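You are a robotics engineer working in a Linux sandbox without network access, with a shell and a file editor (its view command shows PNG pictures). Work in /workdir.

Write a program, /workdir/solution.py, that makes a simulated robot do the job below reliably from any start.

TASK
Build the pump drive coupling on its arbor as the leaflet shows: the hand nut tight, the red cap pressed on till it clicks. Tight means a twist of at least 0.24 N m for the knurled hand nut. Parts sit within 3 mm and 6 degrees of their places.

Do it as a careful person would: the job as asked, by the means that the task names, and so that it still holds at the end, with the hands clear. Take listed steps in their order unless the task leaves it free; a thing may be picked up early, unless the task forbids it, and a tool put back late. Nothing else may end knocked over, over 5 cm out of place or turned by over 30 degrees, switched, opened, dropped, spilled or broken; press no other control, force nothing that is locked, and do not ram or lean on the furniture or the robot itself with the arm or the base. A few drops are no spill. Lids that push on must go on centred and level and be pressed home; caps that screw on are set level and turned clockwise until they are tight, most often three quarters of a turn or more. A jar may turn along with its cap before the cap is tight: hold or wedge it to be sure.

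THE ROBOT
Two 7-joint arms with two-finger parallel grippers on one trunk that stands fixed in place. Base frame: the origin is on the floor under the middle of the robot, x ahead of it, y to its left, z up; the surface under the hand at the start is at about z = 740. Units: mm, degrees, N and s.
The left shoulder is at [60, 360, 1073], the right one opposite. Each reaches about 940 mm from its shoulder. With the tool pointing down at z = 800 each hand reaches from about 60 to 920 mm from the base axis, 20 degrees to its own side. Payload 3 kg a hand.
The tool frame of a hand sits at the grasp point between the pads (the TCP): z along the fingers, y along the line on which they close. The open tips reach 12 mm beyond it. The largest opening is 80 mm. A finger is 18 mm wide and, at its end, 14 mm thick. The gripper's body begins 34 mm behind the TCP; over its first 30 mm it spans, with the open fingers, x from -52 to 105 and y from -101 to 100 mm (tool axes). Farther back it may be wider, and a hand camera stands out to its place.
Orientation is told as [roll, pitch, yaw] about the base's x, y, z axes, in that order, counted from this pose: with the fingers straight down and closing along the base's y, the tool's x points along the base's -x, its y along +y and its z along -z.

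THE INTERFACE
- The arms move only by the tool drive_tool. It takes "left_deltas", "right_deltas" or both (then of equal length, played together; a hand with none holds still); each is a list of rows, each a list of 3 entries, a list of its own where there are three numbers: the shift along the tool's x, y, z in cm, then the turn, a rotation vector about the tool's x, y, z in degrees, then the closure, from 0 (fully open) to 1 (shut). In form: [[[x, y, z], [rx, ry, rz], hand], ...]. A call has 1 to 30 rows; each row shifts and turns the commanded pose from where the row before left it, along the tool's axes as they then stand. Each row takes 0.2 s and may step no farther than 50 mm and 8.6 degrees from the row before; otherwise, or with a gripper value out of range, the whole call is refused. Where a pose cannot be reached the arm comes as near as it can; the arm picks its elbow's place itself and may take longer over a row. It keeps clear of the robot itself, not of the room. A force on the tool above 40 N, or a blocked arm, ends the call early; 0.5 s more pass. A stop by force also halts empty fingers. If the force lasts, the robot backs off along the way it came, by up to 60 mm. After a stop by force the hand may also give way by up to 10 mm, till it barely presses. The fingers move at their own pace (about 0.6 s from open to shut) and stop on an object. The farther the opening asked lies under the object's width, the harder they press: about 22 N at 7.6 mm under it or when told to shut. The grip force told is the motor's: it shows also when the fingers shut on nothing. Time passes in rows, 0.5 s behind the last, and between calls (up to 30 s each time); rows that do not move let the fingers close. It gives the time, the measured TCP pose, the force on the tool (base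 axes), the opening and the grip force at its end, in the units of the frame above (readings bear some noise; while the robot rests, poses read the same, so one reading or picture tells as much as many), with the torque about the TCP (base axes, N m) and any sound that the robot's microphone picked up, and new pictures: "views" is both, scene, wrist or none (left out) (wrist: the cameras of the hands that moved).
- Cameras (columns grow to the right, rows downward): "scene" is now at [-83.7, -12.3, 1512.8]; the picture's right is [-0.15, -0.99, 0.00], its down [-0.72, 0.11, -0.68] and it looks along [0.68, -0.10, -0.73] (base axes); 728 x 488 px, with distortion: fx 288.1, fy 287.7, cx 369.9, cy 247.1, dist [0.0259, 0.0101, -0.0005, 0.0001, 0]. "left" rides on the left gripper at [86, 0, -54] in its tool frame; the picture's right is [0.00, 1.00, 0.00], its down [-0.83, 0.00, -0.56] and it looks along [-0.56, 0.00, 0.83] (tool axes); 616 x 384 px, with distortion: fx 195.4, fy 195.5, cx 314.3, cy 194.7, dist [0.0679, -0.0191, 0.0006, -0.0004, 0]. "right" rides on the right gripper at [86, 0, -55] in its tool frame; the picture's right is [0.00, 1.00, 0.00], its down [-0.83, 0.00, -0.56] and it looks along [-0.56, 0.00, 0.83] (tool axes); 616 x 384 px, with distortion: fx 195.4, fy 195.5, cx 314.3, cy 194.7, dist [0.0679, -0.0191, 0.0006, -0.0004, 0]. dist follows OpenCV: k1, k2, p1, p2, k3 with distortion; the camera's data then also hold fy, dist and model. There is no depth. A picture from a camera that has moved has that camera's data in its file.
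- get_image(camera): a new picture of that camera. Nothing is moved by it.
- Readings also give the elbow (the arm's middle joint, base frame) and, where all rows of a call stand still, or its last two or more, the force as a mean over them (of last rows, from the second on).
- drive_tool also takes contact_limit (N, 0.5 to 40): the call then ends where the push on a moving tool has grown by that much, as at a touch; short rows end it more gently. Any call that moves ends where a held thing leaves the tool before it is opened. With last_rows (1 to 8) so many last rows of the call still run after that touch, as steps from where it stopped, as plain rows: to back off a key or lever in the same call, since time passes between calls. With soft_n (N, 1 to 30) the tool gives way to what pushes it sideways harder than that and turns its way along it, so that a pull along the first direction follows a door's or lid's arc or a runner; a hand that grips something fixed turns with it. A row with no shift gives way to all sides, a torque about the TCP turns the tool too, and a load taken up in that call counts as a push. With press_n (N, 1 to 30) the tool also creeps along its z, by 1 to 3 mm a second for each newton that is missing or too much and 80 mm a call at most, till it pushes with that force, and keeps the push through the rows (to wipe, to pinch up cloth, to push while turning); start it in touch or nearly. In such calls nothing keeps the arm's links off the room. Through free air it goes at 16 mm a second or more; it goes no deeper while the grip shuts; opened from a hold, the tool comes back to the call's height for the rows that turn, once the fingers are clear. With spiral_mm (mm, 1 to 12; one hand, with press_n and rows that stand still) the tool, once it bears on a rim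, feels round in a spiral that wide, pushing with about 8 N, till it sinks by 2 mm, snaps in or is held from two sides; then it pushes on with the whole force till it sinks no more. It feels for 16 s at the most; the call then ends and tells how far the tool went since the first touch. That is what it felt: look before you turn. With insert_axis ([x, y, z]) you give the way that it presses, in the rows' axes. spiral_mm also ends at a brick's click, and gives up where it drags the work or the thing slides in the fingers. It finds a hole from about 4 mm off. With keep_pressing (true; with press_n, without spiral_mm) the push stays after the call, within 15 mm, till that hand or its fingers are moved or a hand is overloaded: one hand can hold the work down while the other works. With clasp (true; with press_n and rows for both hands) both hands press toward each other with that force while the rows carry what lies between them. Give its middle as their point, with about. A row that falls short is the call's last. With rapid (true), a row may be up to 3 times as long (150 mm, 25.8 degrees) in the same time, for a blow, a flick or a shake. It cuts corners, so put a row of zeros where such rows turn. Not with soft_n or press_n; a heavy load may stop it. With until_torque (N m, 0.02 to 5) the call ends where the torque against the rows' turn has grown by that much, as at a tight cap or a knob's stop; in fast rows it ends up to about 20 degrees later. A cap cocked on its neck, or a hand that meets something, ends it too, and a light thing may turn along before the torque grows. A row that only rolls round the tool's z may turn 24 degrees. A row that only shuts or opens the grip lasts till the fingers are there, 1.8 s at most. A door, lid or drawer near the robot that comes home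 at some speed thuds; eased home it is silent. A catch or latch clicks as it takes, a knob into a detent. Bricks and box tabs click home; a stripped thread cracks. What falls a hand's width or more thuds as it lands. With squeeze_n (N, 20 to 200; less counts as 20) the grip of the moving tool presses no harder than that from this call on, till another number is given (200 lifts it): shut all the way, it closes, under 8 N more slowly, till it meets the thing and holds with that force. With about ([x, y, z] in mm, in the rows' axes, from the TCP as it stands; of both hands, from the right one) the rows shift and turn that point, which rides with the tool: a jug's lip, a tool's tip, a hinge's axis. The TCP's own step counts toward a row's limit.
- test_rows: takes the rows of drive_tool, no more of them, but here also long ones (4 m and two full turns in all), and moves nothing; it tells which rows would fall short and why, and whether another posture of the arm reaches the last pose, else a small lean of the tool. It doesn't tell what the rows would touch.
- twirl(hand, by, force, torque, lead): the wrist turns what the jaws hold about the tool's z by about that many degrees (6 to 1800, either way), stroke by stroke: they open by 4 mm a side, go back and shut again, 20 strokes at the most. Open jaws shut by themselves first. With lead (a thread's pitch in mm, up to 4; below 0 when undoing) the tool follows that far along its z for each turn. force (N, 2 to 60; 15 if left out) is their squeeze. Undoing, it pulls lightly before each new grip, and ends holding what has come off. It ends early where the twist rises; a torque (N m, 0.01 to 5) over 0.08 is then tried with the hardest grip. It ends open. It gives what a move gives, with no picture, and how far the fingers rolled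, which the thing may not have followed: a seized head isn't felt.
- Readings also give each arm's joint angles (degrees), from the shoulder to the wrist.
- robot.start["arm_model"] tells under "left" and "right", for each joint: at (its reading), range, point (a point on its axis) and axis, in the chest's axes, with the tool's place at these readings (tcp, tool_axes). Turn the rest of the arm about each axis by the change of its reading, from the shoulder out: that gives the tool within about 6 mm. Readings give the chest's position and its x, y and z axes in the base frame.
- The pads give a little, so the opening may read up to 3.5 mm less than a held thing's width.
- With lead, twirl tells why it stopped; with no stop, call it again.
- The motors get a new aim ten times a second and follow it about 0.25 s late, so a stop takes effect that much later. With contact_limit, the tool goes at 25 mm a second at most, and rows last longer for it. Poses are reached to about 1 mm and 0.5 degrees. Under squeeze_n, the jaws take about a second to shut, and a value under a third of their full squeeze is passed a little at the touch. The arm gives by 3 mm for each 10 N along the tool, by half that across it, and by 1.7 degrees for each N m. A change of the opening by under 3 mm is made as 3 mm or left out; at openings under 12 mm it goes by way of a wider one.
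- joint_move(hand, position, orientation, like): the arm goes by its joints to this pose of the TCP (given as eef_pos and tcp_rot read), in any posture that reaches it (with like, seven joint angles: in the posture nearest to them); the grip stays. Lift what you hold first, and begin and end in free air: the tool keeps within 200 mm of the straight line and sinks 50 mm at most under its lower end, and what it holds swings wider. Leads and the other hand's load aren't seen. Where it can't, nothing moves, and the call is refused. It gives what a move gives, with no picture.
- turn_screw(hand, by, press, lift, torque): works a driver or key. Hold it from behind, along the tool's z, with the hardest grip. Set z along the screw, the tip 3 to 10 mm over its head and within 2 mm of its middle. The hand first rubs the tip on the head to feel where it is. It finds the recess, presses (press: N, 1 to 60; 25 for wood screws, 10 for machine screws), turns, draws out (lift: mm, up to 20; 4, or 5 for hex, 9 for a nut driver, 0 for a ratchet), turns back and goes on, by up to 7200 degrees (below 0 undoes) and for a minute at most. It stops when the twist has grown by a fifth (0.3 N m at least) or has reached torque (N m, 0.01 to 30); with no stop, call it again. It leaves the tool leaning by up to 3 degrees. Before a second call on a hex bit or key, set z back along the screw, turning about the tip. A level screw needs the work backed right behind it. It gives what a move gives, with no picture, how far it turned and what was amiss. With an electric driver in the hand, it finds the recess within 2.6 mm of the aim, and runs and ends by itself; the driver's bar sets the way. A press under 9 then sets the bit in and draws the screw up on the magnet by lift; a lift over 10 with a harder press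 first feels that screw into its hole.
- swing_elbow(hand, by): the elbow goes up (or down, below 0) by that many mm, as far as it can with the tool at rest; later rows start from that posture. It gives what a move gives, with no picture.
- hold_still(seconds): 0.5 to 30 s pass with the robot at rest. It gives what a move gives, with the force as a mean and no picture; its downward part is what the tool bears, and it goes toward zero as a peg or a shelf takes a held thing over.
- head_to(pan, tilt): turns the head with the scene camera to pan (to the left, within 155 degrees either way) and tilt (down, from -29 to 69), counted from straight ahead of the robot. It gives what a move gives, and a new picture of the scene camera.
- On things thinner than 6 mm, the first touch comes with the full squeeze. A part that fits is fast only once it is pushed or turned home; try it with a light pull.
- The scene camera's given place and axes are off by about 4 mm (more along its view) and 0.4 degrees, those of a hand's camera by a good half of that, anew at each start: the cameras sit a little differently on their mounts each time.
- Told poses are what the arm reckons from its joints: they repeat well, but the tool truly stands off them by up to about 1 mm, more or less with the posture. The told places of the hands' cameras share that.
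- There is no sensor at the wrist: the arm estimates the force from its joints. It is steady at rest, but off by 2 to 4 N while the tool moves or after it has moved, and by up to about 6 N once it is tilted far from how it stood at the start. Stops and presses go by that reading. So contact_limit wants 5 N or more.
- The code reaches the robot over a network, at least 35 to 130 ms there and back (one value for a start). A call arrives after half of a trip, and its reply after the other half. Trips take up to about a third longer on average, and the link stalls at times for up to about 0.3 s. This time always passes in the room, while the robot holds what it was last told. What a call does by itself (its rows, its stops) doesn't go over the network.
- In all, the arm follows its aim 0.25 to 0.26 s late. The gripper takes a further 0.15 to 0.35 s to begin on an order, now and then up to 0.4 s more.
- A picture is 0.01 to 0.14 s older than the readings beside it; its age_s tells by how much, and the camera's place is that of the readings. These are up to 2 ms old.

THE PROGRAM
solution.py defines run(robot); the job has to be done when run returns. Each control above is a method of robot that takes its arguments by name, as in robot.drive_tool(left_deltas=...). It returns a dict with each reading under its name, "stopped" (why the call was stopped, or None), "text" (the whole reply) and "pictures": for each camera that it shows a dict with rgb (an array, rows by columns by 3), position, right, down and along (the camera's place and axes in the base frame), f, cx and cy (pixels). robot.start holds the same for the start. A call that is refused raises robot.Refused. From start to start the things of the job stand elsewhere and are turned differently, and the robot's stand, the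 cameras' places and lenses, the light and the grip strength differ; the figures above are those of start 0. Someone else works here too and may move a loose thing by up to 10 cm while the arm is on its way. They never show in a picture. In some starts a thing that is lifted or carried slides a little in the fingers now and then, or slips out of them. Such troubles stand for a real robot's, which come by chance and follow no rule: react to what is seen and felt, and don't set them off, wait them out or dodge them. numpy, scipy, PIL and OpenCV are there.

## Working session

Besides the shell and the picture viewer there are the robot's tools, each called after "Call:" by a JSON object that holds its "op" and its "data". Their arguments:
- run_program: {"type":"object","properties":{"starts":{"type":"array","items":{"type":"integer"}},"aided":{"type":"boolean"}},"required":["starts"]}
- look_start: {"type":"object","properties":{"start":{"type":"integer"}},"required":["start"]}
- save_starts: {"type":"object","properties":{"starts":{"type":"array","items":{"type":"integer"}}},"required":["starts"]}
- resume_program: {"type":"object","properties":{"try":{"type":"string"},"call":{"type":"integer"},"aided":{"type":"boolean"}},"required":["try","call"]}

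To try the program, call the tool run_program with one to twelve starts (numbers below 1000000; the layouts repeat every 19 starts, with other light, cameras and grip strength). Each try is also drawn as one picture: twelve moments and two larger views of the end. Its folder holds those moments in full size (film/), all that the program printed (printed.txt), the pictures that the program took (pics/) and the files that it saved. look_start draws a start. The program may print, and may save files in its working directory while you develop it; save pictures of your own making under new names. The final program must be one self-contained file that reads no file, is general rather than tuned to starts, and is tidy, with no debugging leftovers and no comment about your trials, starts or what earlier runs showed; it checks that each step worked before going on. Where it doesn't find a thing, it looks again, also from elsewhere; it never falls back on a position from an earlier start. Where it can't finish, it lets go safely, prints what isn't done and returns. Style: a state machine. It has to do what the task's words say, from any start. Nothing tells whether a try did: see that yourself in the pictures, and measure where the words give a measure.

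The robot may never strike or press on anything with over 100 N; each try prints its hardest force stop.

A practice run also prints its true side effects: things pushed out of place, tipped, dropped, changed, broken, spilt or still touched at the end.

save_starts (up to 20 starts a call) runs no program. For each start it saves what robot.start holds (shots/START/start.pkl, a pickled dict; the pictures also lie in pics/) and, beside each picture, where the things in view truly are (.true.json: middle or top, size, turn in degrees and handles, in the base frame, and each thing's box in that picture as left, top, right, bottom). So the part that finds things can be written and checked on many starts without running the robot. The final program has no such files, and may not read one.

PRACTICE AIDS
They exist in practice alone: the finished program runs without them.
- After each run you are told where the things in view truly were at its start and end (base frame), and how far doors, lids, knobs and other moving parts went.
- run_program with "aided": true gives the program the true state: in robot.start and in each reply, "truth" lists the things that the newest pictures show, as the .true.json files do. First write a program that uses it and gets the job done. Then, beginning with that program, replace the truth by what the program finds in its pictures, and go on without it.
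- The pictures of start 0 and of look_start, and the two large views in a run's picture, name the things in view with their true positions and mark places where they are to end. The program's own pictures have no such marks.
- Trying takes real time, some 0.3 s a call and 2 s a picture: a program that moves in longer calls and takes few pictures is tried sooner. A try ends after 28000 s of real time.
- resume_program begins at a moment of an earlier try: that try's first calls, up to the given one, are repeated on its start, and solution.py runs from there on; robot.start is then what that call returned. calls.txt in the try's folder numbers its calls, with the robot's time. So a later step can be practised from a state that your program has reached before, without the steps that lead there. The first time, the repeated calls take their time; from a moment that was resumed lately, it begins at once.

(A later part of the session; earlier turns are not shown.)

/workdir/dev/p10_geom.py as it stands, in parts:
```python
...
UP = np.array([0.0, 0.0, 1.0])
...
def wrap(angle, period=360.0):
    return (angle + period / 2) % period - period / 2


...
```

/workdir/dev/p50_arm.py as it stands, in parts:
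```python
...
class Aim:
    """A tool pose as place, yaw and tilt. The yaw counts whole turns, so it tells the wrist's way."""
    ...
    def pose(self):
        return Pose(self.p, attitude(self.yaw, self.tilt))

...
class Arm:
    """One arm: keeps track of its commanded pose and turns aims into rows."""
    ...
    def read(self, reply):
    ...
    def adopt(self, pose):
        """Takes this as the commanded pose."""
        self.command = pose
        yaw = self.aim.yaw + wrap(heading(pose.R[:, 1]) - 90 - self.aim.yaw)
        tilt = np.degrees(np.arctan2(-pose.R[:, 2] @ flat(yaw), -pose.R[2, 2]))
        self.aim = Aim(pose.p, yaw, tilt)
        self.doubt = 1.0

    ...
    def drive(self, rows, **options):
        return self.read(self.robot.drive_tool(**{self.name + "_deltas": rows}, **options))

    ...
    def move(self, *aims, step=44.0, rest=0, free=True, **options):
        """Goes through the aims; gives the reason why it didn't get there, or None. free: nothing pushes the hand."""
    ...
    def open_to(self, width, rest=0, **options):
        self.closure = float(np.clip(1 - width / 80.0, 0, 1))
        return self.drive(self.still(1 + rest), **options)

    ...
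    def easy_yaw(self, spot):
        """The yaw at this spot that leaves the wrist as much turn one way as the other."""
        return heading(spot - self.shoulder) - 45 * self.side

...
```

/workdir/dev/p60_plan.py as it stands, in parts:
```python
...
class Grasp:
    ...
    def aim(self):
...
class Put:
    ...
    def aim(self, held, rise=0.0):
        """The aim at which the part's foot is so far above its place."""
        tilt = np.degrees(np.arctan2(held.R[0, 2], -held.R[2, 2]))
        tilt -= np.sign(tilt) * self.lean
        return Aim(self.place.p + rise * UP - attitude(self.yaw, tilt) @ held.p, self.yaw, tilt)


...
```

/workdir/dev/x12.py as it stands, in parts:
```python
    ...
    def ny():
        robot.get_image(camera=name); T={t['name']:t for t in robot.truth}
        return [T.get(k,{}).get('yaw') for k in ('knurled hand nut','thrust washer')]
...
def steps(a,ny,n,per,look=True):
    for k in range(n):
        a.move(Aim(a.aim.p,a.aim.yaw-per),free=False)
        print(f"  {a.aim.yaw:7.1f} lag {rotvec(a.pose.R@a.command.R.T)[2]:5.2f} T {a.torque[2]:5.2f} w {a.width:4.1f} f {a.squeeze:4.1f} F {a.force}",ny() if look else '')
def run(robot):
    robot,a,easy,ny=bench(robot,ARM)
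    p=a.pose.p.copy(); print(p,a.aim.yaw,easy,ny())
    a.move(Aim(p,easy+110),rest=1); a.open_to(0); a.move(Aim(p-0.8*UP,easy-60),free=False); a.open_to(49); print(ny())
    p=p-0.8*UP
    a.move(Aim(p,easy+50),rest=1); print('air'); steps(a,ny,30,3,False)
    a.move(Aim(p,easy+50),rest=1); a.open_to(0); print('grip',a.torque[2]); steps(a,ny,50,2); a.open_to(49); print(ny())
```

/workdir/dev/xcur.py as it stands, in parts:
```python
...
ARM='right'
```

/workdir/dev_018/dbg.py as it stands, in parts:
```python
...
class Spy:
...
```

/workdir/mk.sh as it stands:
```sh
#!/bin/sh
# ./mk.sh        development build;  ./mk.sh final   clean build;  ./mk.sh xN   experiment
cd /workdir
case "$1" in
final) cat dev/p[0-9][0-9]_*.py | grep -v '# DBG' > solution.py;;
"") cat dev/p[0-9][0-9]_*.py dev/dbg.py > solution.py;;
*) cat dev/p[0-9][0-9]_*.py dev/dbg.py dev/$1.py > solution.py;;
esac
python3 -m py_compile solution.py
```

Call:
{"op": "resume_program", "data": {"try": "041_start95", "call": 400, "aided": true}}

```text
start 95: the program ran to its end; ended at 995 s after 143 calls; force stops 0; side effects: none; picture: runs/053_start95/film.png
truly, at the start (base frame, mm): drive pin middle [761.0, -117.0, 762.0], turned -132.0 degrees; coupling bush middle [554.0, -218.0, 757.0], turned 105.0 degrees; drive pin middle [662.0, 15.0, 762.0], turned -90.0 degrees; coupling bush middle [749.0, -57.0, 757.0], turned 65.0 degrees; drive pin middle [627.0, 174.0, 762.0], turned -58.0 degrees; coupling bush middle [827.0, -422.0, 757.0], turned -90.0 degrees; drive pin middle [464.0, -88.0, 762.0], turned -160.0 degrees; coupling bush middle [486.0, -396.0, 757.0], turned -148.0 degrees; square-bore drive hub middle [557.0, 62.0, 753.0], turned 66.0 degrees;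 spacer collar middle [639.0, 235.0, 745.0], turned 168.0 degrees; pump-side hub middle [682.0, -439.0, 756.0], turned -179.0 degrees; thrust washer middle [642.0, -346.0, 754.0], turned -85.0 degrees; knurled hand nut middle [661.0, -275.0, 748.0], turned 8.0 degrees; thread guard cap middle [785.0, 229.0, 747.0], turned -105.0 degrees; washer stand middle [642.0, -346.0, 746.0], turned -85.0 degrees; pin rack middle [725.0, 140.0, 750.0], turned -90.0 degrees
truly, at the end (base frame, mm): drive pin middle [610.0, -87.0, 788.0], turned -168.0 degrees; coupling bush middle [659.0, -143.0, 793.0], turned 24.0 degrees; drive pin middle [660.0, -142.0, 788.0], turned 119.0 degrees; coupling bush middle [607.0, -139.0, 793.0], turned 89.0 degrees; drive pin middle [607.0, -139.0, 788.0], turned -148.0 degrees; coupling bush middle [611.0, -87.0, 793.0], turned -143.0 degrees; drive pin middle [663.0, -90.0, 788.0], turned 147.0 degrees; coupling bush middle [663.0, -91.0, 793.0], turned -160.0 degrees; square-bore drive hub middle [635.0, -115.0, 777.0], turned -2.0 degrees; spacer collar middle [635.0, -115.0, 795.0], turned 112.0 degrees; pump-side hub middle [635.0, -115.0, 816.0], turned 174.0 degrees; thrust washer middle [635.0, -115.0, 834.0], turned 0.0 degrees; knurled hand nut middle [635.0, -115.0, 844.0], turned -51.0 degrees; thread guard cap middle [785.0, 229.0, 747.0], turned -105.0 degrees; coupling leaflet middle [896.0, -141.0, 873.0], turned -89.0 degrees; washer stand middle [642.0, -346.0, 746.0], turned -85.0 degrees
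w 34.0 f 40.6 F [-2.5 -2.9 -2.4] [-7.0, 10.0]
     82.1 lag  0.41 T  0.21 w 34.0 f 40.7 F [-1.1 -2.2 -4. ] [-9.0, 9.0]
     80.1 lag  0.51 T  0.16 w 34.0 f 40.4 F [-2.6 -3.5 -2.8] [-10.0, 9.0]
     78.1 lag  0.31 T  0.16 w 34.0 f 40.4 F [-1.8 -4.  -4. ] [-12.0, 9.0]
     76.1 lag  0.61 T  0.18 w 34.0 f 39.9 F [-2.5 -3.6 -2.5] [-14.0, 9.0]
     74.1 lag  0.61 T  0.25 w 34.0 f 40.9 F [ 0.6 -5.7 -3.3] [-16.0, 9.0]
     72.1 lag  0.31 T  0.28 w 34.0 f 40.6 F [ 1.  -4.5 -2.6] [-18.0, 8.0]
     70.1 lag  0.71 T  0.33 w 34.0 f 40.1 F [-2.  -5.  -0.8] [-19.0, 8.0]
     68.1 lag  0.61 T  0.21 w 34.0 f 40.5 F [ 2.2 -2.7 -2.4] [-21.0, 8.0]
     66.1 lag  0.91 T  0.44 w 34.0 f 40.5 F [ 1.4 -2.8 -2.3] [-23.0, 8.0]
     64.1 lag  0.31 T  0.36 w 34.0 f 40.3 F [ 0.6 -3.1 -2.4] [-25.0, 7.0]
     62.1 lag  0.81 T  0.28 w 34.0 f 40.6 F [ 0.9 -3.5 -3.7] [-27.0, 7.0]
     60.1 lag  0.71 T  0.31 w 34.0 f 40.8 F [-1.3 -3.3 -1.8] [-29.0, 7.0]
     58.1 lag  0.81 T  0.37 w 34.0 f 40.5 F [-1.3 -2.7 -2.6] [-31.0, 6.0]
     56.1 lag  0.91 T  0.46 w 34.0 f 40.3 F [-0.7 -2.  -2.6] [-32.0, 6.0]
     54.1 lag  1.01 T  0.41 w 34.0 f 40.5 F [-1.5 -2.1 -2.2] [-34.0, 6.0]
     52.1 lag  1.01 T  0.59 w 34.0 f 40.0 F [-1.7 -3.5 -2.9] [-36.0, 5.0]
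     50.1 lag  0.91 T  0.68 w 34.0 f 40.1 F [-1.2 -3.7 -3.4] [-38.0, 5.0]
     48.1 lag  0.81 T  0.69 w 34.0 f 40.5 F [-0.9 -2.6 -4.7] [-40.0, 5.0]
     46.1 lag  1.01 T  0.56 w 34.0 f 40.6 F [ 1.5 -4.2 -4.4] [-41.0, 4.0]
     44.1 lag  1.21 T  0.58 w 34.0 f 40.8 F [ 0.3 -5.  -5. ] [-43.0, 4.0]
     42.1 lag  1.11 T  0.56 w 34.0 f 40.8 F [-0.8 -4.3 -5. ] [-45.0, 3.0]
     40.1 lag  1.31 T  0.57 w 34.0 f 40.8 F [-0.5 -3.  -4.6] [-46.0, 3.0]
     38.1 lag  1.21 T  0.70 w 34.3 f 41.3 F [ 0.5 -1.8 -3.8] [-47.0, 3.0]
     36.1 lag  1.11 T  0.64 w 34.3 f 42.3 F [-0.1 -2.2 -3.8] [-48.0, 2.0]
     34.1 lag  1.21 T  0.65 w 34.3 f 42.2 F [ 0.7 -3.2 -4.2] [-48.0, 2.0]
     32.1 lag  1.01 T  0.61 w 34.7 f 43.0 F [ 0.4 -3.7 -4.8] [-49.0, 2.0]
     30.1 lag  1.11 T  0.42 w 34.7 f 42.6 F [-0.1 -2.5 -5.1] [-49.0, 1.0]
     28.1 lag  0.91 T  0.56 w 34.7 f 43.2 F [-0.8 -0.4 -4.9] [-50.0, 1.0]
     26.1 lag  0.91 T  0.27 w 35.0 f 43.1 F [-0.9 -2.4 -5.6] [-50.0, 1.0]
     24.1 lag  0.51 T  0.38 w 35.0 f 42.5 F [-0.5 -2.  -4.4] [-50.0, 1.0]
     22.1 lag  0.61 T  0.36 w 35.0 f 43.1 F [-1.  -2.2 -5.4] [-51.0, 1.0]
     20.1 lag  0.31 T  0.17 w 34.7 f 43.3 F [ 1.1 -1.3 -4.7] [-51.0, 0.0]
     18.1 lag  0.61 T  0.18 w 34.7 f 42.5 F [ 0.1 -1.5 -4. ] [-51.0, 0.0]
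[-51.0, 0.0]
```

```bash
cd /workdir; cut -c1-110 runs/053_start95/printed.txt | head -52
```

```text
[ 635.  -114.9  855.6] -41.60034906709092 68.08665427611099 [-170.0, 11.0]
[21.0, 11.0]
air
    115.1 lag  0.11 T -0.06 w 49.0 f  0.0 F [-0.1 -3.4 -3.5] 
    112.1 lag  0.01 T  0.08 w 49.0 f  0.1 F [-0.4 -3.1 -3. ] 
    109.1 lag  0.11 T -0.01 w 49.0 f  0.0 F [-0.1 -3.  -4.5] 
    106.1 lag -0.19 T  0.02 w 49.0 f  0.1 F [ 0.7 -2.9 -4.1] 
    103.1 lag  0.11 T  0.02 w 49.0 f  0.1 F [ 0.9 -4.  -4.3] 
    100.1 lag  0.01 T -0.03 w 49.0 f  0.1 F [ 0.5 -3.7 -4.7] 
     97.1 lag -0.09 T  0.05 w 49.0 f  0.0 F [-1.1 -2.8 -4.5] 
     94.1 lag  0.11 T  0.02 w 49.0 f  0.0 F [ 0.2 -1.8 -7.1] 
     91.1 lag -0.09 T  0.05 w 49.0 f  0.0 F [-0.9 -1.2 -5.2] 
     88.1 lag  0.11 T  0.06 w 49.0 f  0.0 F [-0.1 -3.  -4.7] 
     85.1 lag  0.01 T  0.01 w 49.0 f  0.0 F [ 0.  -3.2 -4.5] 
     82.1 lag -0.29 T -0.09 w 49.0 f  0.2 F [ 0.6 -3.7 -4. ] 
     79.1 lag  0.01 T -0.08 w 49.0 f  0.1 F [ 0.4 -3.2 -5.1] 
     76.1 lag  0.21 T -0.05 w 49.0 f  0.1 F [-0.6 -1.8 -4.7] 
     73.1 lag -0.19 T -0.02 w 49.0 f  0.0 F [-1.3 -2.6 -4.2] 
     70.1 lag  0.11 T -0.11 w 49.0 f  0.0 F [ 0.  -1.  -5.4] 
     67.1 lag  0.01 T -0.06 w 49.0 f  0.1 F [-0.9 -2.4 -6.9] 
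     64.1 lag -0.09 T -0.07 w 49.0 f  0.0 F [ 0.9 -3.2 -5.2] 
     61.1 lag  0.11 T  0.01 w 49.0 f  0.1 F [-0.9 -3.9 -4.3] 
     58.1 lag  0.01 T  0.00 w 49.0 f  0.0 F [-0.9 -3.2 -3. ] 
     55.1 lag  0.11 T  0.05 w 49.0 f  0.0 F [-1.2 -2.7 -3.4] 
     52.1 lag -0.19 T  0.01 w 49.0 f  0.1 F [-0.9 -3.4 -2.8] 
     49.1 lag  0.11 T  0.03 w 49.0 f  0.2 F [-0.3 -3.2 -3.2] 
     46.1 lag  0.11 T  0.02 w 49.0 f  0.1 F [-0.4 -1.1 -3.2] 
     43.1 lag  0.01 T  0.05 w 49.0 f  0.0 F [ 0.9 -1.9 -3. ] 
     40.1 lag  0.01 T  0.16 w 49.0 f  0.1 F [ 0.7 -2.6 -4. ] 
     37.1 lag -0.19 T -0.06 w 49.0 f  0.0 F [-0.2 -2.5 -4.7] 
     34.1 lag  0.01 T -0.04 w 49.0 f  0.1 F [ 1.2 -2.8 -3.9] 
     31.1 lag -0.09 T -0.10 w 49.0 f  0.1 F [ 0.7 -3.3 -3.1] 
     28.1 lag  0.01 T -0.05 w 49.0 f  0.2 F [ 0.1 -3.6 -2.4] 
grip -0.05
    116.1 lag -0.09 T -0.06 w 34.7 f 43.0 F [ 3.5 -3.7 -2.6] [19.0, 11.0]
    114.1 lag  0.11 T -0.08 w 34.7 f 42.3 F [ 6.3 -1.1 -5. ] [17.0, 11.0]
    112.1 lag  0.11 T -0.09 w 34.7 f 43.6 F [ 2.5 -4.2 -2.2] [15.0, 11.0]
    110.1 lag  0.01 T  0.00 w 34.7 f 42.9 F [ 3.1 -4.1 -2.4] [13.0, 11.0]
    108.1 lag -0.09 T -0.02 w 34.7 f 43.2 F [ 4.9 -3.6 -3.7] [11.0, 11.0]
    106.1 lag  0.01 T  0.02 w 34.7 f 42.9 F [ 1.7 -5.3 -3. ] [9.0, 11.0]
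    104.1 lag  0.01 T -0.06 w 34.7 f 43.1 F [ 5.1 -3.9 -2.9] [7.0, 11.0]
    102.1 lag  0.11 T -0.03 w 34.7 f 42.3 F [ 4.4 -4.3 -3.5] [5.0, 11.0]
    100.1 lag  0.21 T  0.06 w 34.3 f 43.1 F [ 1.7 -6.3 -2.2] [3.0, 10.0]
     98.1 lag  0.11 T  0.00 w 34.3 f 43.2 F [ 5.9 -1.6 -2.6] [1.0, 10.0]
     96.1 lag  0.21 T  0.09 w 34.3 f 42.7 F [ 4.9 -2.  -3.2] [-1.0, 10.0]
     94.1 lag  0.41 T  0.05 w 34.3 f 42.9 F [ 6.1 -3.1 -3.1] [-2.0, 10.0]
     92.1 lag  0.51 T  0.12 w 34.3 f 42.7 F [ 2.2 -3.1 -2.6] [-4.0, 10.0]
     90.1 lag  0.41 T  0.11 w 34.3 f 43.4 F [ 0.6 -1.8 -2.4] [-6.0, 10.0]
     88.1 lag  0.01 T  0.04 w 34.3 f 42.0 F [-1.6 -3.7 -3.3] [-7.0, 10.0]
     86.1 lag  0.01 T  0.06 w 34.3 f 40.7 F [-0.9 -2.6 -4.7] [-7.0, 10.0]
     84.1 lag  0.51 T  0.19 w 34.0 f 40.6 F [-2.5 -2.9 -2.4] [-7.0, 10.0]
     82.1 lag  0.41 T  0.21 w 34.0 f 40.7 F [-1.1 -2.2 -4. ] [-9.0, 9.0]
```

```bash
cd /workdir; grep -E " (9[4-8][0-9])\.[0-9] s" runs/052_start175/calls.txt | tr '\n' ';'; python3 - <<'E'
s=open('/workdir/dev/x12.py').read()
s=s.replace("""    a.move(Aim(p,easy+50),rest=1); print('air'); steps(a,ny,30,3,False)
    a.move(Aim(p,easy+50),rest=1); a.open_to(0); print('grip',a.torque[2]); steps(a,ny,50,2); a.open_to(49); print(ny())
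""","""    a.move(Aim(p,easy+60),rest=1); a.open_to(0); print('grip',a.torque[2]); steps(a,ny,75,2); a.open_to(49); print(ny())
""").replace(""" F {a.force}",ny() if look else '')""",""" ",ny() if look else '',file=open('steps.txt','a'))""").replace("a.move(Aim(a.aim.p,a.aim.yaw-per),free=False)","a.move(Aim(a.aim.p,a.aim.yaw-per),free=False,rest=3)")
open('/workdir/dev/x12.py','w').write(s)
E
(cat dev/x12.py; echo "ARM='right'") > dev/xcur.py; ./mk.sh xcur
```

```text
342 940.7 s drive_tool;343 942.9 s drive_tool;344 949.6 s drive_tool;345 951.0 s drive_tool;346 953.0 s drive_tool;347 959.8 s drive_tool;348 961.1 s drive_tool;349 967.9 s drive_tool;350 969.1 s drive_tool;351 971.1 s drive_tool;352 977.8 s drive_tool;353 979.0 s drive_tool;354 985.4 s drive_tool;355 987.3 s drive_tool;
```

Call:
{"op": "resume_program", "data": {"try": "052_start175", "call": 348, "aided": true}}

```text
start 175: the program ran to its end; ended at 1092 s after 162 calls; force stops 0; side effects: none; picture: runs/054_start175/film.png
truly, at the start (base frame, mm): drive pin middle [719.0, 180.0, 762.0], turned -37.0 degrees; coupling bush middle [572.0, -118.0, 757.0], turned -76.0 degrees; drive pin middle [750.0, 131.0, 762.0], turned 53.0 degrees; coupling bush middle [539.0, -266.0, 757.0], turned 163.0 degrees; drive pin middle [658.0, 387.0, 762.0], turned 76.0 degrees; coupling bush middle [757.0, 23.0, 757.0], turned 163.0 degrees; drive pin middle [504.0, 196.0, 762.0], turned 38.0 degrees; coupling bush middle [673.0, -108.0, 757.0], turned -180.0 degrees; square-bore drive hub middle [424.0, 341.0, 753.0], turned 13.0 degrees; spacer collar middle [664.0, 474.0, 745.0], turned 152.0 degrees; pump-side hub middle [449.0, 70.0, 756.0], turned 163.0 degrees;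 thrust washer middle [649.0, -250.0, 754.0], turned -92.0 degrees; knurled hand nut middle [499.0, -75.0, 748.0], turned 156.0 degrees; thread guard cap middle [668.0, 344.0, 747.0], turned 13.0 degrees; washer stand middle [649.0, -250.0, 746.0], turned -92.0 degrees
truly, at the end (base frame, mm): drive pin middle [609.0, 59.0, 788.0], turned -88.0 degrees; coupling bush middle [661.0, 58.0, 793.0], turned 13.0 degrees; drive pin middle [609.0, 111.0, 788.0], turned -137.0 degrees; coupling bush middle [609.0, 111.0, 793.0], turned -121.0 degrees; drive pin middle [661.0, 111.0, 788.0], turned 145.0 degrees; coupling bush middle [608.0, 59.0, 793.0], turned -167.0 degrees; drive pin middle [661.0, 58.0, 788.0], turned 79.0 degrees; coupling bush middle [661.0, 111.0, 793.0], turned 21.0 degrees; square-bore drive hub middle [635.0, 85.0, 777.0], turned -1.0 degrees; spacer collar middle [635.0, 85.0, 795.0], turned 70.0 degrees; pump-side hub middle [635.0, 85.0, 816.0], turned 178.0 degrees; thrust washer middle [635.0, 84.0, 834.0], turned 8.0 degrees; knurled hand nut middle [635.0, 85.0, 844.0], turned 98.0 degrees; thread guard cap middle [668.0, 344.0, 747.0], turned 13.0 degrees; coupling leaflet middle [912.0, 73.0, 873.0], turned -88.0 degrees; pin rack middle [725.0, 340.0, 750.0], turned -90.0 degrees
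[635.5  83.  855.3] -27.300174533013802 82.58783251990229 [-56.0, 13.0]
[142.0, 13.0]
grip -0.06
[98.0, 8.0]
```

```bash
cd /workdir; cat runs/054*/steps.txt
```

```text
    140.6 lag  0.31 T -0.14 w 34.3 f 21.2  [141.0, 13.0]
    138.6 lag  0.41 T -0.10 w 34.3 f 21.3  [139.0, 13.0]
    136.6 lag  0.11 T -0.12 w 34.3 f 20.9  [136.0, 13.0]
    134.6 lag  0.31 T -0.02 w 34.3 f 21.1  [135.0, 13.0]
    132.6 lag  0.21 T -0.11 w 34.3 f 21.0  [133.0, 13.0]
    130.6 lag  0.41 T  0.01 w 34.3 f 20.9  [131.0, 13.0]
    128.6 lag  0.11 T  0.15 w 34.3 f 20.7  [129.0, 13.0]
    126.6 lag  0.51 T  0.01 w 34.3 f 21.3  [127.0, 13.0]
    124.6 lag  0.31 T  0.01 w 34.3 f 20.9  [125.0, 13.0]
    122.6 lag  0.11 T  0.07 w 34.3 f 20.9  [123.0, 12.0]
    120.6 lag  0.31 T  0.05 w 34.3 f 21.2  [121.0, 12.0]
    118.6 lag  0.31 T  0.05 w 34.3 f 20.4  [119.0, 12.0]
    116.6 lag  0.21 T  0.07 w 34.3 f 20.6  [117.0, 12.0]
    114.6 lag  0.21 T  0.11 w 34.3 f 21.2  [115.0, 12.0]
    112.6 lag  0.31 T  0.12 w 34.3 f 21.1  [113.0, 12.0]
    110.6 lag  0.31 T  0.06 w 34.3 f 21.2  [111.0, 12.0]
    108.6 lag  0.41 T -0.08 w 34.3 f 20.8  [109.0, 11.0]
    106.6 lag  0.61 T  0.17 w 34.3 f 21.2  [108.0, 11.0]
    104.6 lag  0.41 T  0.13 w 34.3 f 21.0  [106.0, 11.0]
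    102.6 lag  0.71 T  0.03 w 34.3 f 21.2  [104.0, 11.0]
    100.6 lag  0.71 T  0.35 w 34.3 f 21.3  [103.0, 10.0]
     98.6 lag  0.71 T  0.28 w 34.3 f 21.2  [102.0, 10.0]
     96.6 lag  0.61 T  0.16 w 34.6 f 21.0  [102.0, 10.0]
     94.6 lag  0.51 T  0.19 w 34.6 f 20.7  [102.0, 10.0]
     92.6 lag  0.51 T  0.13 w 35.0 f 20.9  [101.0, 10.0]
     90.6 lag  0.41 T  0.14 w 35.0 f 20.6  [101.0, 10.0]
     88.6 lag  0.61 T -0.03 w 35.0 f 21.5  [101.0, 10.0]
     86.6 lag  0.31 T -0.04 w 35.3 f 21.1  [101.0, 10.0]
     84.6 lag  0.31 T -0.12 w 35.3 f 21.1  [101.0, 10.0]
     82.6 lag  0.11 T -0.18 w 35.0 f 21.3  [101.0, 10.0]
     80.6 lag  0.41 T -0.20 w 35.0 f 21.1  [101.0, 10.0]
     78.6 lag  0.11 T -0.29 w 35.0 f 20.7  [101.0, 10.0]
     76.6 lag  0.21 T -0.29 w 34.6 f 21.0  [101.0, 10.0]
     74.6 lag  0.01 T -0.29 w 34.6 f 21.6  [101.0, 10.0]
     72.6 lag  0.11 T -0.16 w 34.3 f 21.3  [101.0, 10.0]
     70.6 lag  0.41 T  0.06 w 34.3 f 21.0  [101.0, 10.0]
     68.6 lag  0.71 T  0.28 w 34.3 f 20.8  [101.0, 9.0]
     66.6 lag  0.41 T  0.26 w 34.6 f 20.4  [100.0, 9.0]
     64.6 lag  0.81 T  0.01 w 34.6 f 21.1  [100.0, 9.0]
     62.6 lag  0.71 T -0.03 w 35.0 f 20.8  [100.0, 9.0]
     60.6 lag  0.61 T  0.10 w 35.0 f 21.2  [100.0, 9.0]
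     58.6 lag  0.41 T  0.05 w 35.0 f 21.0  [100.0, 9.0]
     56.6 lag  0.61 T -0.12 w 35.3 f 20.7  [100.0, 9.0]
     54.6 lag  0.31 T  0.01 w 35.3 f 20.9  [100.0, 9.0]
     52.6 lag  0.31 T -0.13 w 35.3 f 20.9  [100.0, 9.0]
     50.6 lag  0.21 T -0.02 w 35.0 f 20.8  [100.0, 9.0]
     48.6 lag  0.21 T -0.08 w 35.0 f 20.9  [100.0, 9.0]
     46.6 lag  0.11 T  0.02 w 35.0 f 21.3  [100.0, 9.0]
     44.6 lag  0.21 T -0.15 w 34.6 f 20.6  [100.0, 9.0]
     42.6 lag  0.31 T -0.20 w 34.6 f 21.5  [100.0, 9.0]
     40.6 lag  0.31 T -0.11 w 34.3 f 20.7  [100.0, 9.0]
     38.6 lag  0.61 T  0.10 w 34.3 f 20.8  [100.0, 9.0]
     36.6 lag  0.71 T  0.17 w 34.3 f 21.1  [99.0, 9.0]
     34.6 lag  0.81 T  0.12 w 34.6 f 20.9  [99.0, 9.0]
     32.6 lag  0.51 T  0.12 w 34.6 f 21.0  [99.0, 8.0]
     30.6 lag  0.81 T  0.01 w 35.0 f 20.9  [99.0, 8.0]
     28.6 lag  0.71 T  0.01 w 35.0 f 21.0  [99.0, 8.0]
     26.6 lag  0.61 T  0.12 w 35.0 f 20.9  [98.0, 8.0]
     24.6 lag  0.41 T  0.11 w 35.3 f 20.8  [98.0, 8.0]
     22.6 lag  0.41 T -0.01 w 35.3 f 20.8  [98.0, 8.0]
     20.6 lag  0.41 T  0.10 w 35.3 f 21.5  [98.0, 8.0]
     18.6 lag  0.21 T  0.02 w 35.0 f 20.6  [98.0, 8.0]
     16.6 lag  0.11 T  0.04 w 35.0 f 20.6  [98.0, 8.0]
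     14.6 lag  0.41 T  0.03 w 34.6 f 21.3  [98.0, 8.0]
     12.6 lag -0.09 T -0.13 w 34.6 f 21.3  [98.0, 8.0]
     10.6 lag  0.11 T -0.09 w 34.3 f 21.1  [98.0, 8.0]
      8.6 lag  0.41 T  0.16 w 34.3 f 20.9  [98.0, 8.0]
      6.6 lag  0.71 T  0.42 w 34.3 f 21.4  [98.0, 8.0]
      4.6 lag  0.51 T  0.27 w 34.6 f 21.3  [98.0, 8.0]
      2.6 lag  0.81 T  0.24 w 34.6 f 20.9  [98.0, 8.0]
      0.6 lag  0.81 T  0.20 w 34.6 f 20.8  [98.0, 8.0]
     -1.4 lag  0.81 T  0.20 w 35.0 f 20.5  [98.0, 8.0]
     -3.4 lag  0.71 T  0.19 w 35.0 f 20.4  [98.0, 8.0]
     -5.4 lag  0.61 T  0.26 w 35.3 f 21.4  [98.0, 8.0]
     -7.4 lag  0.41 T  0.09 w 35.3 f 21.0  [98.0, 8.0]
```

```bash
cd /workdir; grep -E " (91[0-9]|92[0-9]|93[0-3])\.[0-9] s" runs/041_start93/calls.txt | tr '\n' ';'; echo; grep "STATE tighten" runs/047_start142/log.txt; T=$(grep "STATE tighten" runs/047_start142/log.txt | head -1 | awk '{print $4}'); grep -B7 " $T s" runs/047_start142/calls.txt
```

```text
394 913.4 s drive_tool;395 914.6 s drive_tool;396 921.2 s drive_tool;397 922.3 s drive_tool;398 924.0 s drive_tool;399 930.7 s drive_tool;400 931.9 s drive_tool;
STATE tighten nut 745.0
313 720.0 s drive_tool
314 726.6 s drive_tool
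315 727.8 s drive_tool
316 734.5 s drive_tool
317 735.5 s drive_tool
318 737.2 s drive_tool
319 743.8 s drive_tool
320 745.0 s drive_tool
```

Call:
{"op": "resume_program", "data": {"try": "041_start93", "call": 395, "aided": true}}

```text
start 93: the program ran to its end; ended at 1056 s after 162 calls; force stops 0; side effects: none; picture: runs/055_start93/film.png
truly, at the start (base frame, mm): drive pin middle [638.0, 253.0, 762.0], turned 82.0 degrees; coupling bush middle [685.0, -204.0, 757.0], turned -152.0 degrees; drive pin middle [720.0, -44.0, 762.0], turned 178.0 degrees; coupling bush middle [777.0, -192.0, 757.0], turned -64.0 degrees; drive pin middle [763.0, 58.0, 762.0], turned 113.0 degrees; coupling bush middle [456.0, 131.0, 757.0], turned 170.0 degrees; drive pin middle [752.0, 125.0, 762.0], turned 115.0 degrees; coupling bush middle [764.0, -352.0, 757.0], turned 166.0 degrees; square-bore drive hub middle [376.0, 245.0, 753.0], turned 165.0 degrees; spacer collar middle [798.0, 336.0, 745.0], turned -65.0 degrees; pump-side hub middle [617.0, -72.0, 756.0], turned 11.0 degrees; thrust washer middle [536.0, -203.0, 754.0], turned -123.0 degrees; knurled hand nut middle [834.0, -305.0, 748.0], turned -22.0 degrees; thread guard cap middle [767.0, 182.0, 747.0], turned -9.0 degrees; washer stand middle [536.0, -203.0, 746.0], turned -123.0 degrees; pin rack middle [725.0, 340.0, 750.0], turned -90.0 degrees
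truly, at the end (base frame, mm): drive pin middle [660.0, 58.0, 788.0], turned 80.0 degrees; coupling bush middle [663.0, 109.0, 794.0], turned 63.0 degrees; drive pin middle [610.0, 113.0, 788.0], turned -164.0 degrees; coupling bush middle [607.0, 61.0, 793.0], turned 15.0 degrees; drive pin middle [607.0, 61.0, 788.0], turned 143.0 degrees; coupling bush middle [659.0, 57.0, 793.0], turned 176.0 degrees; drive pin middle [663.0, 110.0, 788.0], turned -87.0 degrees; coupling bush middle [611.0, 113.0, 793.0], turned -153.0 degrees; square-bore drive hub middle [635.0, 85.0, 777.0], turned 88.0 degrees; spacer collar middle [635.0, 85.0, 795.0], turned -10.0 degrees; pump-side hub middle [635.0, 85.0, 816.0], turned 84.0 degrees; thrust washer middle [635.0, 85.0, 834.0], turned 163.0 degrees; knurled hand nut middle [635.0, 85.0, 844.0], turned -62.0 degrees; thread guard cap middle [767.0, 182.0, 747.0], turned -9.0 degrees; coupling leaflet middle [915.0, 75.0, 873.0], turned -88.0 degrees; pin rack middle [725.0, 340.0, 750.0], turned -90.0 degrees
[634.5  85.9 855.8] -27.099999999999994 82.81694023672887 [-157.0, 171.0]
[33.0, 171.0]
grip -0.14
[-62.0, 163.0]
```

```bash
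cd /workdir; cat runs/055*/steps.txt | cut -c4-
```

```text
 140.8 lag  0.28 T  0.04 w 35.1 f 21.2  [31.0, 171.0]
 138.8 lag  0.28 T -0.03 w 35.1 f 21.3  [29.0, 171.0]
 136.8 lag  0.48 T  0.04 w 35.1 f 21.0  [27.0, 171.0]
 134.8 lag  0.18 T  0.10 w 35.1 f 21.2  [25.0, 171.0]
 132.8 lag  0.38 T  0.07 w 35.1 f 21.0  [23.0, 171.0]
 130.8 lag  0.38 T -0.07 w 35.1 f 20.8  [21.0, 171.0]
 128.8 lag  0.08 T -0.06 w 35.1 f 21.5  [19.0, 171.0]
 126.8 lag  0.38 T  0.01 w 35.1 f 21.0  [17.0, 171.0]
 124.8 lag  0.28 T  0.12 w 35.1 f 20.9  [15.0, 171.0]
 122.8 lag  0.28 T  0.00 w 35.1 f 20.7  [13.0, 171.0]
 120.8 lag  0.48 T -0.02 w 35.1 f 21.0  [11.0, 171.0]
 118.8 lag  0.18 T  0.06 w 35.1 f 21.6  [9.0, 171.0]
 116.8 lag  0.38 T -0.02 w 35.1 f 20.1  [7.0, 171.0]
 114.8 lag  0.38 T  0.04 w 35.1 f 21.0  [5.0, 171.0]
 112.8 lag  0.08 T  0.08 w 35.1 f 20.8  [2.0, 171.0]
 110.8 lag  0.38 T -0.01 w 35.1 f 21.5  [1.0, 171.0]
 108.8 lag  0.18 T  0.11 w 35.1 f 20.8  [-2.0, 171.0]
 106.8 lag  0.28 T  0.06 w 35.1 f 21.1  [-3.0, 171.0]
 104.8 lag  0.18 T -0.02 w 35.1 f 21.6  [-5.0, 171.0]
 102.8 lag  0.28 T  0.17 w 35.1 f 21.4  [-7.0, 171.0]
 100.8 lag  0.28 T  0.10 w 35.1 f 20.7  [-9.0, 171.0]
  98.8 lag  0.18 T  0.08 w 35.1 f 20.9  [-12.0, 171.0]
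  96.8 lag  0.38 T  0.17 w 35.1 f 21.5  [-13.0, 171.0]
  94.8 lag  0.18 T  0.13 w 35.1 f 21.1  [-16.0, 171.0]
  92.8 lag  0.48 T  0.07 w 35.1 f 21.3  [-17.0, 171.0]
  90.8 lag  0.28 T  0.18 w 35.1 f 20.9  [-20.0, 171.0]
  88.8 lag  0.28 T  0.10 w 35.1 f 21.1  [-22.0, 171.0]
  86.8 lag  0.18 T  0.00 w 35.1 f 21.0  [-24.0, 171.0]
  84.8 lag  0.58 T  0.07 w 35.1 f 21.1  [-25.0, 170.0]
  82.8 lag  0.48 T  0.07 w 35.1 f 21.1  [-27.0, 170.0]
  80.8 lag  0.38 T  0.06 w 35.1 f 21.4  [-29.0, 170.0]
  78.8 lag  0.48 T  0.18 w 35.1 f 20.3  [-31.0, 170.0]
  76.8 lag  0.68 T  0.16 w 35.1 f 20.8  [-33.0, 170.0]
  74.8 lag  0.48 T  0.28 w 35.1 f 20.9  [-35.0, 170.0]
  72.8 lag  0.58 T  0.15 w 35.1 f 21.1  [-37.0, 169.0]
  70.8 lag  0.58 T  0.25 w 35.1 f 20.5  [-39.0, 169.0]
  68.8 lag  0.48 T  0.11 w 35.1 f 20.9  [-40.0, 169.0]
  66.8 lag  0.48 T  0.27 w 35.1 f 21.5  [-41.0, 169.0]
  64.8 lag  0.28 T  0.17 w 35.1 f 20.9  [-41.0, 168.0]
  62.8 lag  0.38 T -0.04 w 35.1 f 20.6  [-42.0, 168.0]
  60.8 lag  0.38 T  0.24 w 35.1 f 21.0  [-42.0, 168.0]
  58.8 lag  0.38 T  0.22 w 35.1 f 21.5  [-42.0, 168.0]
  56.8 lag  0.18 T  0.22 w 35.1 f 21.1  [-42.0, 168.0]
  54.8 lag  0.18 T  0.34 w 34.7 f 21.5  [-42.0, 168.0]
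  52.8 lag  0.18 T  0.27 w 34.7 f 21.0  [-42.0, 168.0]
  50.8 lag  0.28 T  0.18 w 34.3 f 20.8  [-42.0, 168.0]
  48.8 lag  0.28 T  0.08 w 34.3 f 21.0  [-42.0, 168.0]
  46.8 lag  0.58 T -0.03 w 34.3 f 20.6  [-43.0, 168.0]
  44.8 lag  0.68 T  0.16 w 34.3 f 20.3  [-45.0, 167.0]
  42.8 lag  0.58 T  0.31 w 34.3 f 21.8  [-46.0, 167.0]
  40.8 lag  0.48 T  0.14 w 34.3 f 20.9  [-48.0, 167.0]
  38.8 lag  0.78 T  0.37 w 34.3 f 20.8  [-50.0, 167.0]
  36.8 lag  0.38 T  0.36 w 34.3 f 21.5  [-52.0, 166.0]
  34.8 lag  0.68 T  0.37 w 34.3 f 20.8  [-54.0, 166.0]
  32.8 lag  0.48 T  0.42 w 34.3 f 20.9  [-56.0, 166.0]
  30.8 lag  0.78 T  0.39 w 34.3 f 21.0  [-57.0, 165.0]
  28.8 lag  0.48 T  0.13 w 34.3 f 21.2  [-58.0, 165.0]
  26.8 lag  0.78 T  0.22 w 34.7 f 21.1  [-58.0, 165.0]
  24.8 lag  0.58 T  0.35 w 34.7 f 20.7  [-59.0, 164.0]
  22.8 lag  0.48 T  0.32 w 34.7 f 20.8  [-59.0, 164.0]
  20.8 lag  0.48 T  0.19 w 35.1 f 21.2  [-60.0, 164.0]
  18.8 lag  0.68 T  0.22 w 35.1 f 21.4  [-60.0, 164.0]
  16.8 lag  0.48 T  0.09 w 35.1 f 21.0  [-60.0, 164.0]
  14.8 lag  0.68 T  0.01 w 35.1 f 21.2  [-60.0, 164.0]
  12.8 lag  0.48 T  0.12 w 35.1 f 21.2  [-60.0, 164.0]
  10.8 lag  0.48 T  0.04 w 35.1 f 20.9  [-60.0, 164.0]
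   8.8 lag  0.58 T  0.03 w 35.1 f 21.2  [-60.0, 164.0]
   6.8 lag  0.28 T  0.07 w 34.7 f 21.5  [-60.0, 164.0]
   4.8 lag  0.38 T  0.15 w 34.7 f 20.9  [-60.0, 164.0]
   2.8 lag  0.08 T  0.01 w 34.3 f 21.3  [-60.0, 164.0]
   0.8 lag  0.38 T  0.03 w 34.3 f 20.9  [-60.0, 164.0]
  -1.2 lag  0.78 T  0.17 w 34.3 f 20.6  [-60.0, 163.0]
  -3.2 lag  0.68 T  0.21 w 34.3 f 20.5  [-61.0, 163.0]
  -5.2 lag  0.68 T  0.26 w 34.3 f 21.5  [-62.0, 163.0]
  -7.2 lag  0.78 T  0.32 w 34.7 f 20.6  [-62.0, 163.0]
```

Call:
{"op": "resume_program", "data": {"try": "047_start142", "call": 315, "aided": true}}

```text
start 142: the program ran to its end; ended at 872 s after 162 calls; force stops 0; side effects: none; picture: runs/056_start142/film.png
truly, at the start (base frame, mm): drive pin middle [635.0, 257.0, 762.0], turned -137.0 degrees; coupling bush middle [770.0, -58.0, 757.0], turned -99.0 degrees; drive pin middle [645.0, 210.0, 762.0], turned -146.0 degrees; coupling bush middle [647.0, -369.0, 757.0], turned 47.0 degrees; drive pin middle [773.0, 111.0, 762.0], turned 70.0 degrees; coupling bush middle [857.0, -340.0, 757.0], turned 39.0 degrees; drive pin middle [730.0, 118.0, 762.0], turned 138.0 degrees; coupling bush middle [575.0, -291.0, 757.0], turned -18.0 degrees; square-bore drive hub middle [549.0, 430.0, 753.0], turned 69.0 degrees; spacer collar middle [488.0, 125.0, 745.0], turned -130.0 degrees; pump-side hub middle [465.0, -83.0, 756.0], turned -135.0 degrees; thrust washer middle [675.0, -261.0, 754.0], turned -116.0 degrees; knurled hand nut middle [824.0, -173.0, 748.0], turned -64.0 degrees; thread guard cap middle [807.0, 382.0, 747.0], turned 99.0 degrees; washer stand middle [675.0, -261.0, 746.0], turned -116.0 degrees; pin rack middle [725.0, 340.0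, 750.0], turned -90.0 degrees
truly, at the end (base frame, mm): drive pin middle [662.0, 111.0, 788.0], turned -50.0 degrees; coupling bush middle [662.0, 110.0, 793.0], turned 99.0 degrees; drive pin middle [661.0, 59.0, 788.0], turned -146.0 degrees; coupling bush middle [610.0, 113.0, 793.0], turned 144.0 degrees; drive pin middle [610.0, 112.0, 788.0], turned 40.0 degrees; coupling bush middle [608.0, 60.0, 793.0], turned 96.0 degrees; drive pin middle [608.0, 60.0, 788.0], turned 124.0 degrees; coupling bush middle [660.0, 58.0, 793.0], turned -127.0 degrees; square-bore drive hub middle [635.0, 85.0, 777.0], turned 0.0 degrees; spacer collar middle [635.0, 85.0, 795.0], turned 167.0 degrees; pump-side hub middle [635.0, 85.0, 816.0], turned -94.0 degrees; thrust washer middle [635.0, 86.0, 834.0], turned 1.0 degrees; knurled hand nut middle [635.0, 85.0, 844.0], turned -146.0 degrees; thread guard cap middle [807.0, 382.0, 747.0], turned 99.0 degrees; coupling leaflet middle [913.0, 100.0, 873.0], turned -90.0 degrees; pin rack middle [725.0, 340.0, 750.0], turned -90.0 degrees
[634.7  85.6 855.8] -27.200349065495942 82.78860643330498 [73.0, 10.0]
[-97.0, 10.0]
grip -0.03
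[-146.0, 1.0]
```

```bash
cd /workdir; cat runs/056*/steps.txt | cut -c4-
```

```text
 140.8 lag  0.01 T  0.17 w 34.0 f 45.4  [-99.0, 10.0]
 138.8 lag  0.31 T  0.12 w 34.0 f 45.0  [-101.0, 10.0]
 136.8 lag  0.11 T -0.03 w 34.0 f 45.0  [-103.0, 10.0]
 134.8 lag  0.11 T  0.02 w 34.0 f 44.7  [-105.0, 10.0]
 132.8 lag  0.11 T  0.07 w 34.0 f 45.1  [-107.0, 10.0]
 130.8 lag  0.11 T  0.29 w 34.0 f 44.9  [-109.0, 10.0]
 128.8 lag  0.21 T -0.02 w 34.0 f 44.6  [-111.0, 10.0]
 126.8 lag  0.11 T -0.04 w 34.0 f 44.9  [-113.0, 9.0]
 124.8 lag  0.21 T  0.20 w 34.0 f 44.5  [-115.0, 9.0]
 122.8 lag  0.31 T -0.02 w 34.0 f 45.2  [-117.0, 9.0]
 120.8 lag  0.31 T  0.14 w 34.0 f 44.5  [-119.0, 9.0]
 118.8 lag  0.41 T  0.09 w 34.0 f 44.8  [-121.0, 9.0]
 116.8 lag  0.51 T  0.10 w 34.0 f 44.7  [-122.0, 8.0]
 114.8 lag  0.51 T  0.41 w 34.0 f 44.5  [-124.0, 8.0]
 112.8 lag  0.51 T  0.00 w 34.0 f 44.8  [-126.0, 8.0]
 110.8 lag  0.71 T  0.34 w 34.0 f 45.4  [-128.0, 8.0]
 108.8 lag  0.71 T  0.53 w 34.0 f 45.0  [-129.0, 7.0]
 106.8 lag  0.61 T  0.70 w 34.0 f 44.9  [-131.0, 7.0]
 104.8 lag  0.91 T  0.81 w 34.0 f 44.4  [-133.0, 7.0]
 102.8 lag  1.01 T  0.80 w 34.0 f 45.0  [-134.0, 7.0]
 100.8 lag  1.11 T  0.32 w 34.0 f 45.4  [-136.0, 6.0]
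  98.8 lag  1.01 T  0.53 w 34.2 f 44.7  [-136.0, 6.0]
  96.8 lag  1.11 T  0.42 w 34.4 f 45.1  [-137.0, 6.0]
  94.8 lag  0.81 T  0.43 w 34.6 f 45.1  [-137.0, 5.0]
  92.8 lag  0.61 T  0.72 w 34.8 f 44.6  [-138.0, 5.0]
  90.8 lag  0.51 T  0.68 w 34.8 f 44.8  [-138.0, 5.0]
  88.8 lag  0.91 T  0.55 w 34.8 f 45.0  [-138.0, 5.0]
  86.8 lag  0.61 T  0.30 w 34.8 f 44.7  [-139.0, 5.0]
  84.8 lag  0.71 T  0.17 w 34.8 f 44.8  [-139.0, 5.0]
  82.8 lag  0.81 T  0.21 w 34.8 f 45.1  [-139.0, 5.0]
  80.8 lag  0.21 T  0.41 w 34.8 f 44.8  [-139.0, 5.0]
  78.8 lag  0.11 T  0.17 w 34.6 f 45.0  [-139.0, 5.0]
  76.8 lag  0.31 T  0.21 w 34.4 f 45.0  [-139.0, 5.0]
  74.8 lag -0.19 T -0.23 w 34.2 f 44.9  [-139.0, 5.0]
  72.8 lag  0.01 T  0.14 w 34.0 f 44.8  [-139.0, 5.0]
  70.8 lag  0.61 T  0.04 w 34.0 f 45.3  [-139.0, 5.0]
  68.8 lag  0.91 T  0.31 w 34.0 f 45.0  [-139.0, 4.0]
  66.8 lag  1.31 T  0.45 w 34.0 f 45.1  [-140.0, 4.0]
  64.8 lag  1.21 T  0.46 w 34.2 f 45.3  [-140.0, 4.0]
  62.8 lag  1.01 T  0.18 w 34.4 f 45.0  [-141.0, 4.0]
  60.8 lag  0.91 T  0.64 w 34.6 f 45.1  [-141.0, 3.0]
  58.8 lag  1.01 T  0.69 w 34.8 f 44.4  [-141.0, 3.0]
  56.8 lag  0.91 T  0.37 w 34.8 f 45.1  [-142.0, 3.0]
  54.8 lag  0.81 T  0.58 w 34.8 f 45.3  [-142.0, 3.0]
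  52.8 lag  0.71 T  0.48 w 34.8 f 45.2  [-142.0, 3.0]
  50.8 lag  0.81 T  0.54 w 34.8 f 44.9  [-142.0, 3.0]
  48.8 lag  0.61 T  0.26 w 34.8 f 45.1  [-142.0, 3.0]
  46.8 lag  0.51 T  0.20 w 34.8 f 45.0  [-142.0, 3.0]
  44.8 lag  0.41 T  0.28 w 34.4 f 44.8  [-142.0, 3.0]
  42.8 lag  0.21 T  0.18 w 34.4 f 44.9  [-142.0, 3.0]
  40.8 lag -0.09 T  0.16 w 34.0 f 45.1  [-142.0, 3.0]
  38.8 lag  0.31 T -0.09 w 34.0 f 44.8  [-142.0, 3.0]
  36.8 lag  1.01 T  0.32 w 34.0 f 44.2  [-142.0, 3.0]
  34.8 lag  1.21 T  0.65 w 34.0 f 45.3  [-142.0, 3.0]
  32.8 lag  1.21 T  0.46 w 34.2 f 44.8  [-143.0, 3.0]
  30.8 lag  1.11 T  0.50 w 34.4 f 44.5  [-143.0, 2.0]
  28.8 lag  1.11 T  0.70 w 34.4 f 45.0  [-144.0, 2.0]
  26.8 lag  0.81 T  0.50 w 34.8 f 44.9  [-144.0, 2.0]
  24.8 lag  0.71 T  0.29 w 34.8 f 44.8  [-144.0, 2.0]
  22.8 lag  0.41 T  0.10 w 34.8 f 44.9  [-144.0, 2.0]
  20.8 lag  0.81 T  0.09 w 34.8 f 45.0  [-144.0, 2.0]
  18.8 lag  0.41 T  0.19 w 34.8 f 44.8  [-144.0, 2.0]
  16.8 lag  0.71 T  0.02 w 34.8 f 44.8  [-144.0, 2.0]
  14.8 lag  0.41 T  0.05 w 34.8 f 44.5  [-144.0, 2.0]
  12.8 lag  0.41 T  0.29 w 34.6 f 45.4  [-144.0, 2.0]
  10.8 lag  0.11 T  0.03 w 34.4 f 44.8  [-144.0, 2.0]
   8.8 lag  0.01 T -0.03 w 34.0 f 44.8  [-144.0, 2.0]
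   6.8 lag  0.31 T  0.17 w 34.0 f 44.8  [-144.0, 2.0]
   4.8 lag  0.61 T  0.14 w 34.0 f 45.4  [-144.0, 2.0]
   2.8 lag  1.21 T  0.69 w 34.0 f 44.9  [-144.0, 2.0]
   0.8 lag  1.21 T  0.75 w 34.2 f 45.2  [-145.0, 2.0]
  -1.2 lag  1.01 T  0.47 w 34.4 f 45.2  [-145.0, 1.0]
  -3.2 lag  1.01 T  0.66 w 34.4 f 44.9  [-146.0, 1.0]
  -5.2 lag  1.11 T  0.62 w 34.8 f 45.2  [-146.0, 1.0]
  -7.2 lag  0.71 T  0.37 w 34.8 f 45.4  [-146.0, 1.0]
```

```bash
cd /workdir; cat > dev/x13.py <<'E'

# experiment: which stroke turns the nut farthest with a weak grip
def bench(robot,name):
    robot=Spy(robot); r=robot.hold_still(seconds=0.5); r['arm_model']={'left':None,'right':None}; robot.start=r
    a=Arm(robot,name); a.closure=1-49/80
    easy=a.easy_yaw(a.pose.p); a.aim.yaw=easy+wrap(a.aim.yaw-easy)
    def ny():
        robot.get_image(camera=name); T={t['name']:t for t in robot.truth}
        return [T.get(k,{}).get('yaw') for k in ('knurled hand nut','thrust washer','pump-side hub')]
    return robot,a,easy,ny
def run(robot):
    robot,a,easy,ny=bench(robot,ARM)
    p=a.pose.p.copy()
    a.move(Aim(p,easy+110),rest=1); a.open_to(0); a.move(Aim(p-0.8*UP,easy-60),free=False); a.open_to(49); print(ny())
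    p=p-0.8*UP
    def stroke(per,deg=144,dz=0,**o):
        a.move(Aim(p+dz*UP,easy+deg/2),rest=1); a.open_to(0)
        r=a.drive([[[0,0,0],[0,0,per],1.0]]*int(round(deg/per)),**o); a.aim=Aim(a.aim.p,a.aim.yaw-deg); a.adopt(a.pose)
        t=a.torque[2]; a.open_to(49); print(per,deg,dz,o,bool(r['stopped']),round(easy+deg/2-a.aim.yaw),t,ny(),file=open('steps.txt','a'))
    for v in PLAN: stroke(*v[:-1],**v[-1])
E
(cat dev/x13.py; echo "ARM='right'; N=(7.2,{}); F=(24,{}); PLAN=[N]*5+[F]*3+[N]*3+[F]*3+[(7.2,144,-3,{})]*2+[(7.2,144,4,{})]*2+[(2,60,{})]*2+[(7.2,60,dict(until_torque=t)) for t in (.24,.26,.28,.3,.32,.34,.36)]+[(24,96,dict(until_torque=t)) for t in (.24,.26,.28,.3,.32,.34,.36,.4)]") > dev/xcur.py; ./mk.sh xcur
```

```text
(no output)
```

Call:
{"op": "resume_program", "data": {"try": "041_start93", "call": 395, "aided": true}}

```text
start 93: the program ran to its end; ended at 1258 s after 182 calls; force stops 0; side effects: none; picture: runs/057_start93/film.png
truly, at the start (base frame, mm): drive pin middle [638.0, 253.0, 762.0], turned 82.0 degrees; coupling bush middle [685.0, -204.0, 757.0], turned -152.0 degrees; drive pin middle [720.0, -44.0, 762.0], turned 178.0 degrees; coupling bush middle [777.0, -192.0, 757.0], turned -64.0 degrees; drive pin middle [763.0, 58.0, 762.0], turned 113.0 degrees; coupling bush middle [456.0, 131.0, 757.0], turned 170.0 degrees; drive pin middle [752.0, 125.0, 762.0], turned 115.0 degrees; coupling bush middle [764.0, -352.0, 757.0], turned 166.0 degrees; square-bore drive hub middle [376.0, 245.0, 753.0], turned 165.0 degrees; spacer collar middle [798.0, 336.0, 745.0], turned -65.0 degrees; pump-side hub middle [617.0, -72.0, 756.0], turned 11.0 degrees; thrust washer middle [536.0, -203.0, 754.0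], turned -123.0 degrees; knurled hand nut middle [834.0, -305.0, 748.0], turned -22.0 degrees; thread guard cap middle [767.0, 182.0, 747.0], turned -9.0 degrees; washer stand middle [536.0, -203.0, 746.0], turned -123.0 degrees; pin rack middle [725.0, 340.0, 750.0], turned -90.0 degrees
truly, at the end (base frame, mm): drive pin middle [660.0, 58.0, 788.0], turned 80.0 degrees; coupling bush middle [662.0, 110.0, 793.0], turned 62.0 degrees; drive pin middle [610.0, 112.0, 788.0], turned -164.0 degrees; coupling bush middle [607.0, 60.0, 793.0], turned 16.0 degrees; drive pin middle [608.0, 60.0, 788.0], turned 144.0 degrees; coupling bush middle [660.0, 58.0, 793.0], turned 176.0 degrees; coupling bush middle [610.0, 113.0, 793.0], turned -153.0 degrees; square-bore drive hub middle [635.0, 85.0, 777.0], turned 88.0 degrees; pump-side hub middle [635.0, 85.0, 816.0], turned 86.0 degrees; thrust washer middle [635.0, 85.0, 834.0], turned 166.0 degrees; knurled hand nut middle [635.0, 85.0, 844.0], turned -96.0 degrees; thread guard cap middle [767.0, 182.0, 747.0], turned -9.0 degrees; coupling leaflet middle [915.0, 75.0, 873.0], turned -88.0 degrees; pin rack middle [725.0, 340.0, 750.0], turned -90.0 degrees; washer stand middle [536.0, -203.0, 746.0], turned -123.0 degrees
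[33.0, 171.0, 90.0]
```

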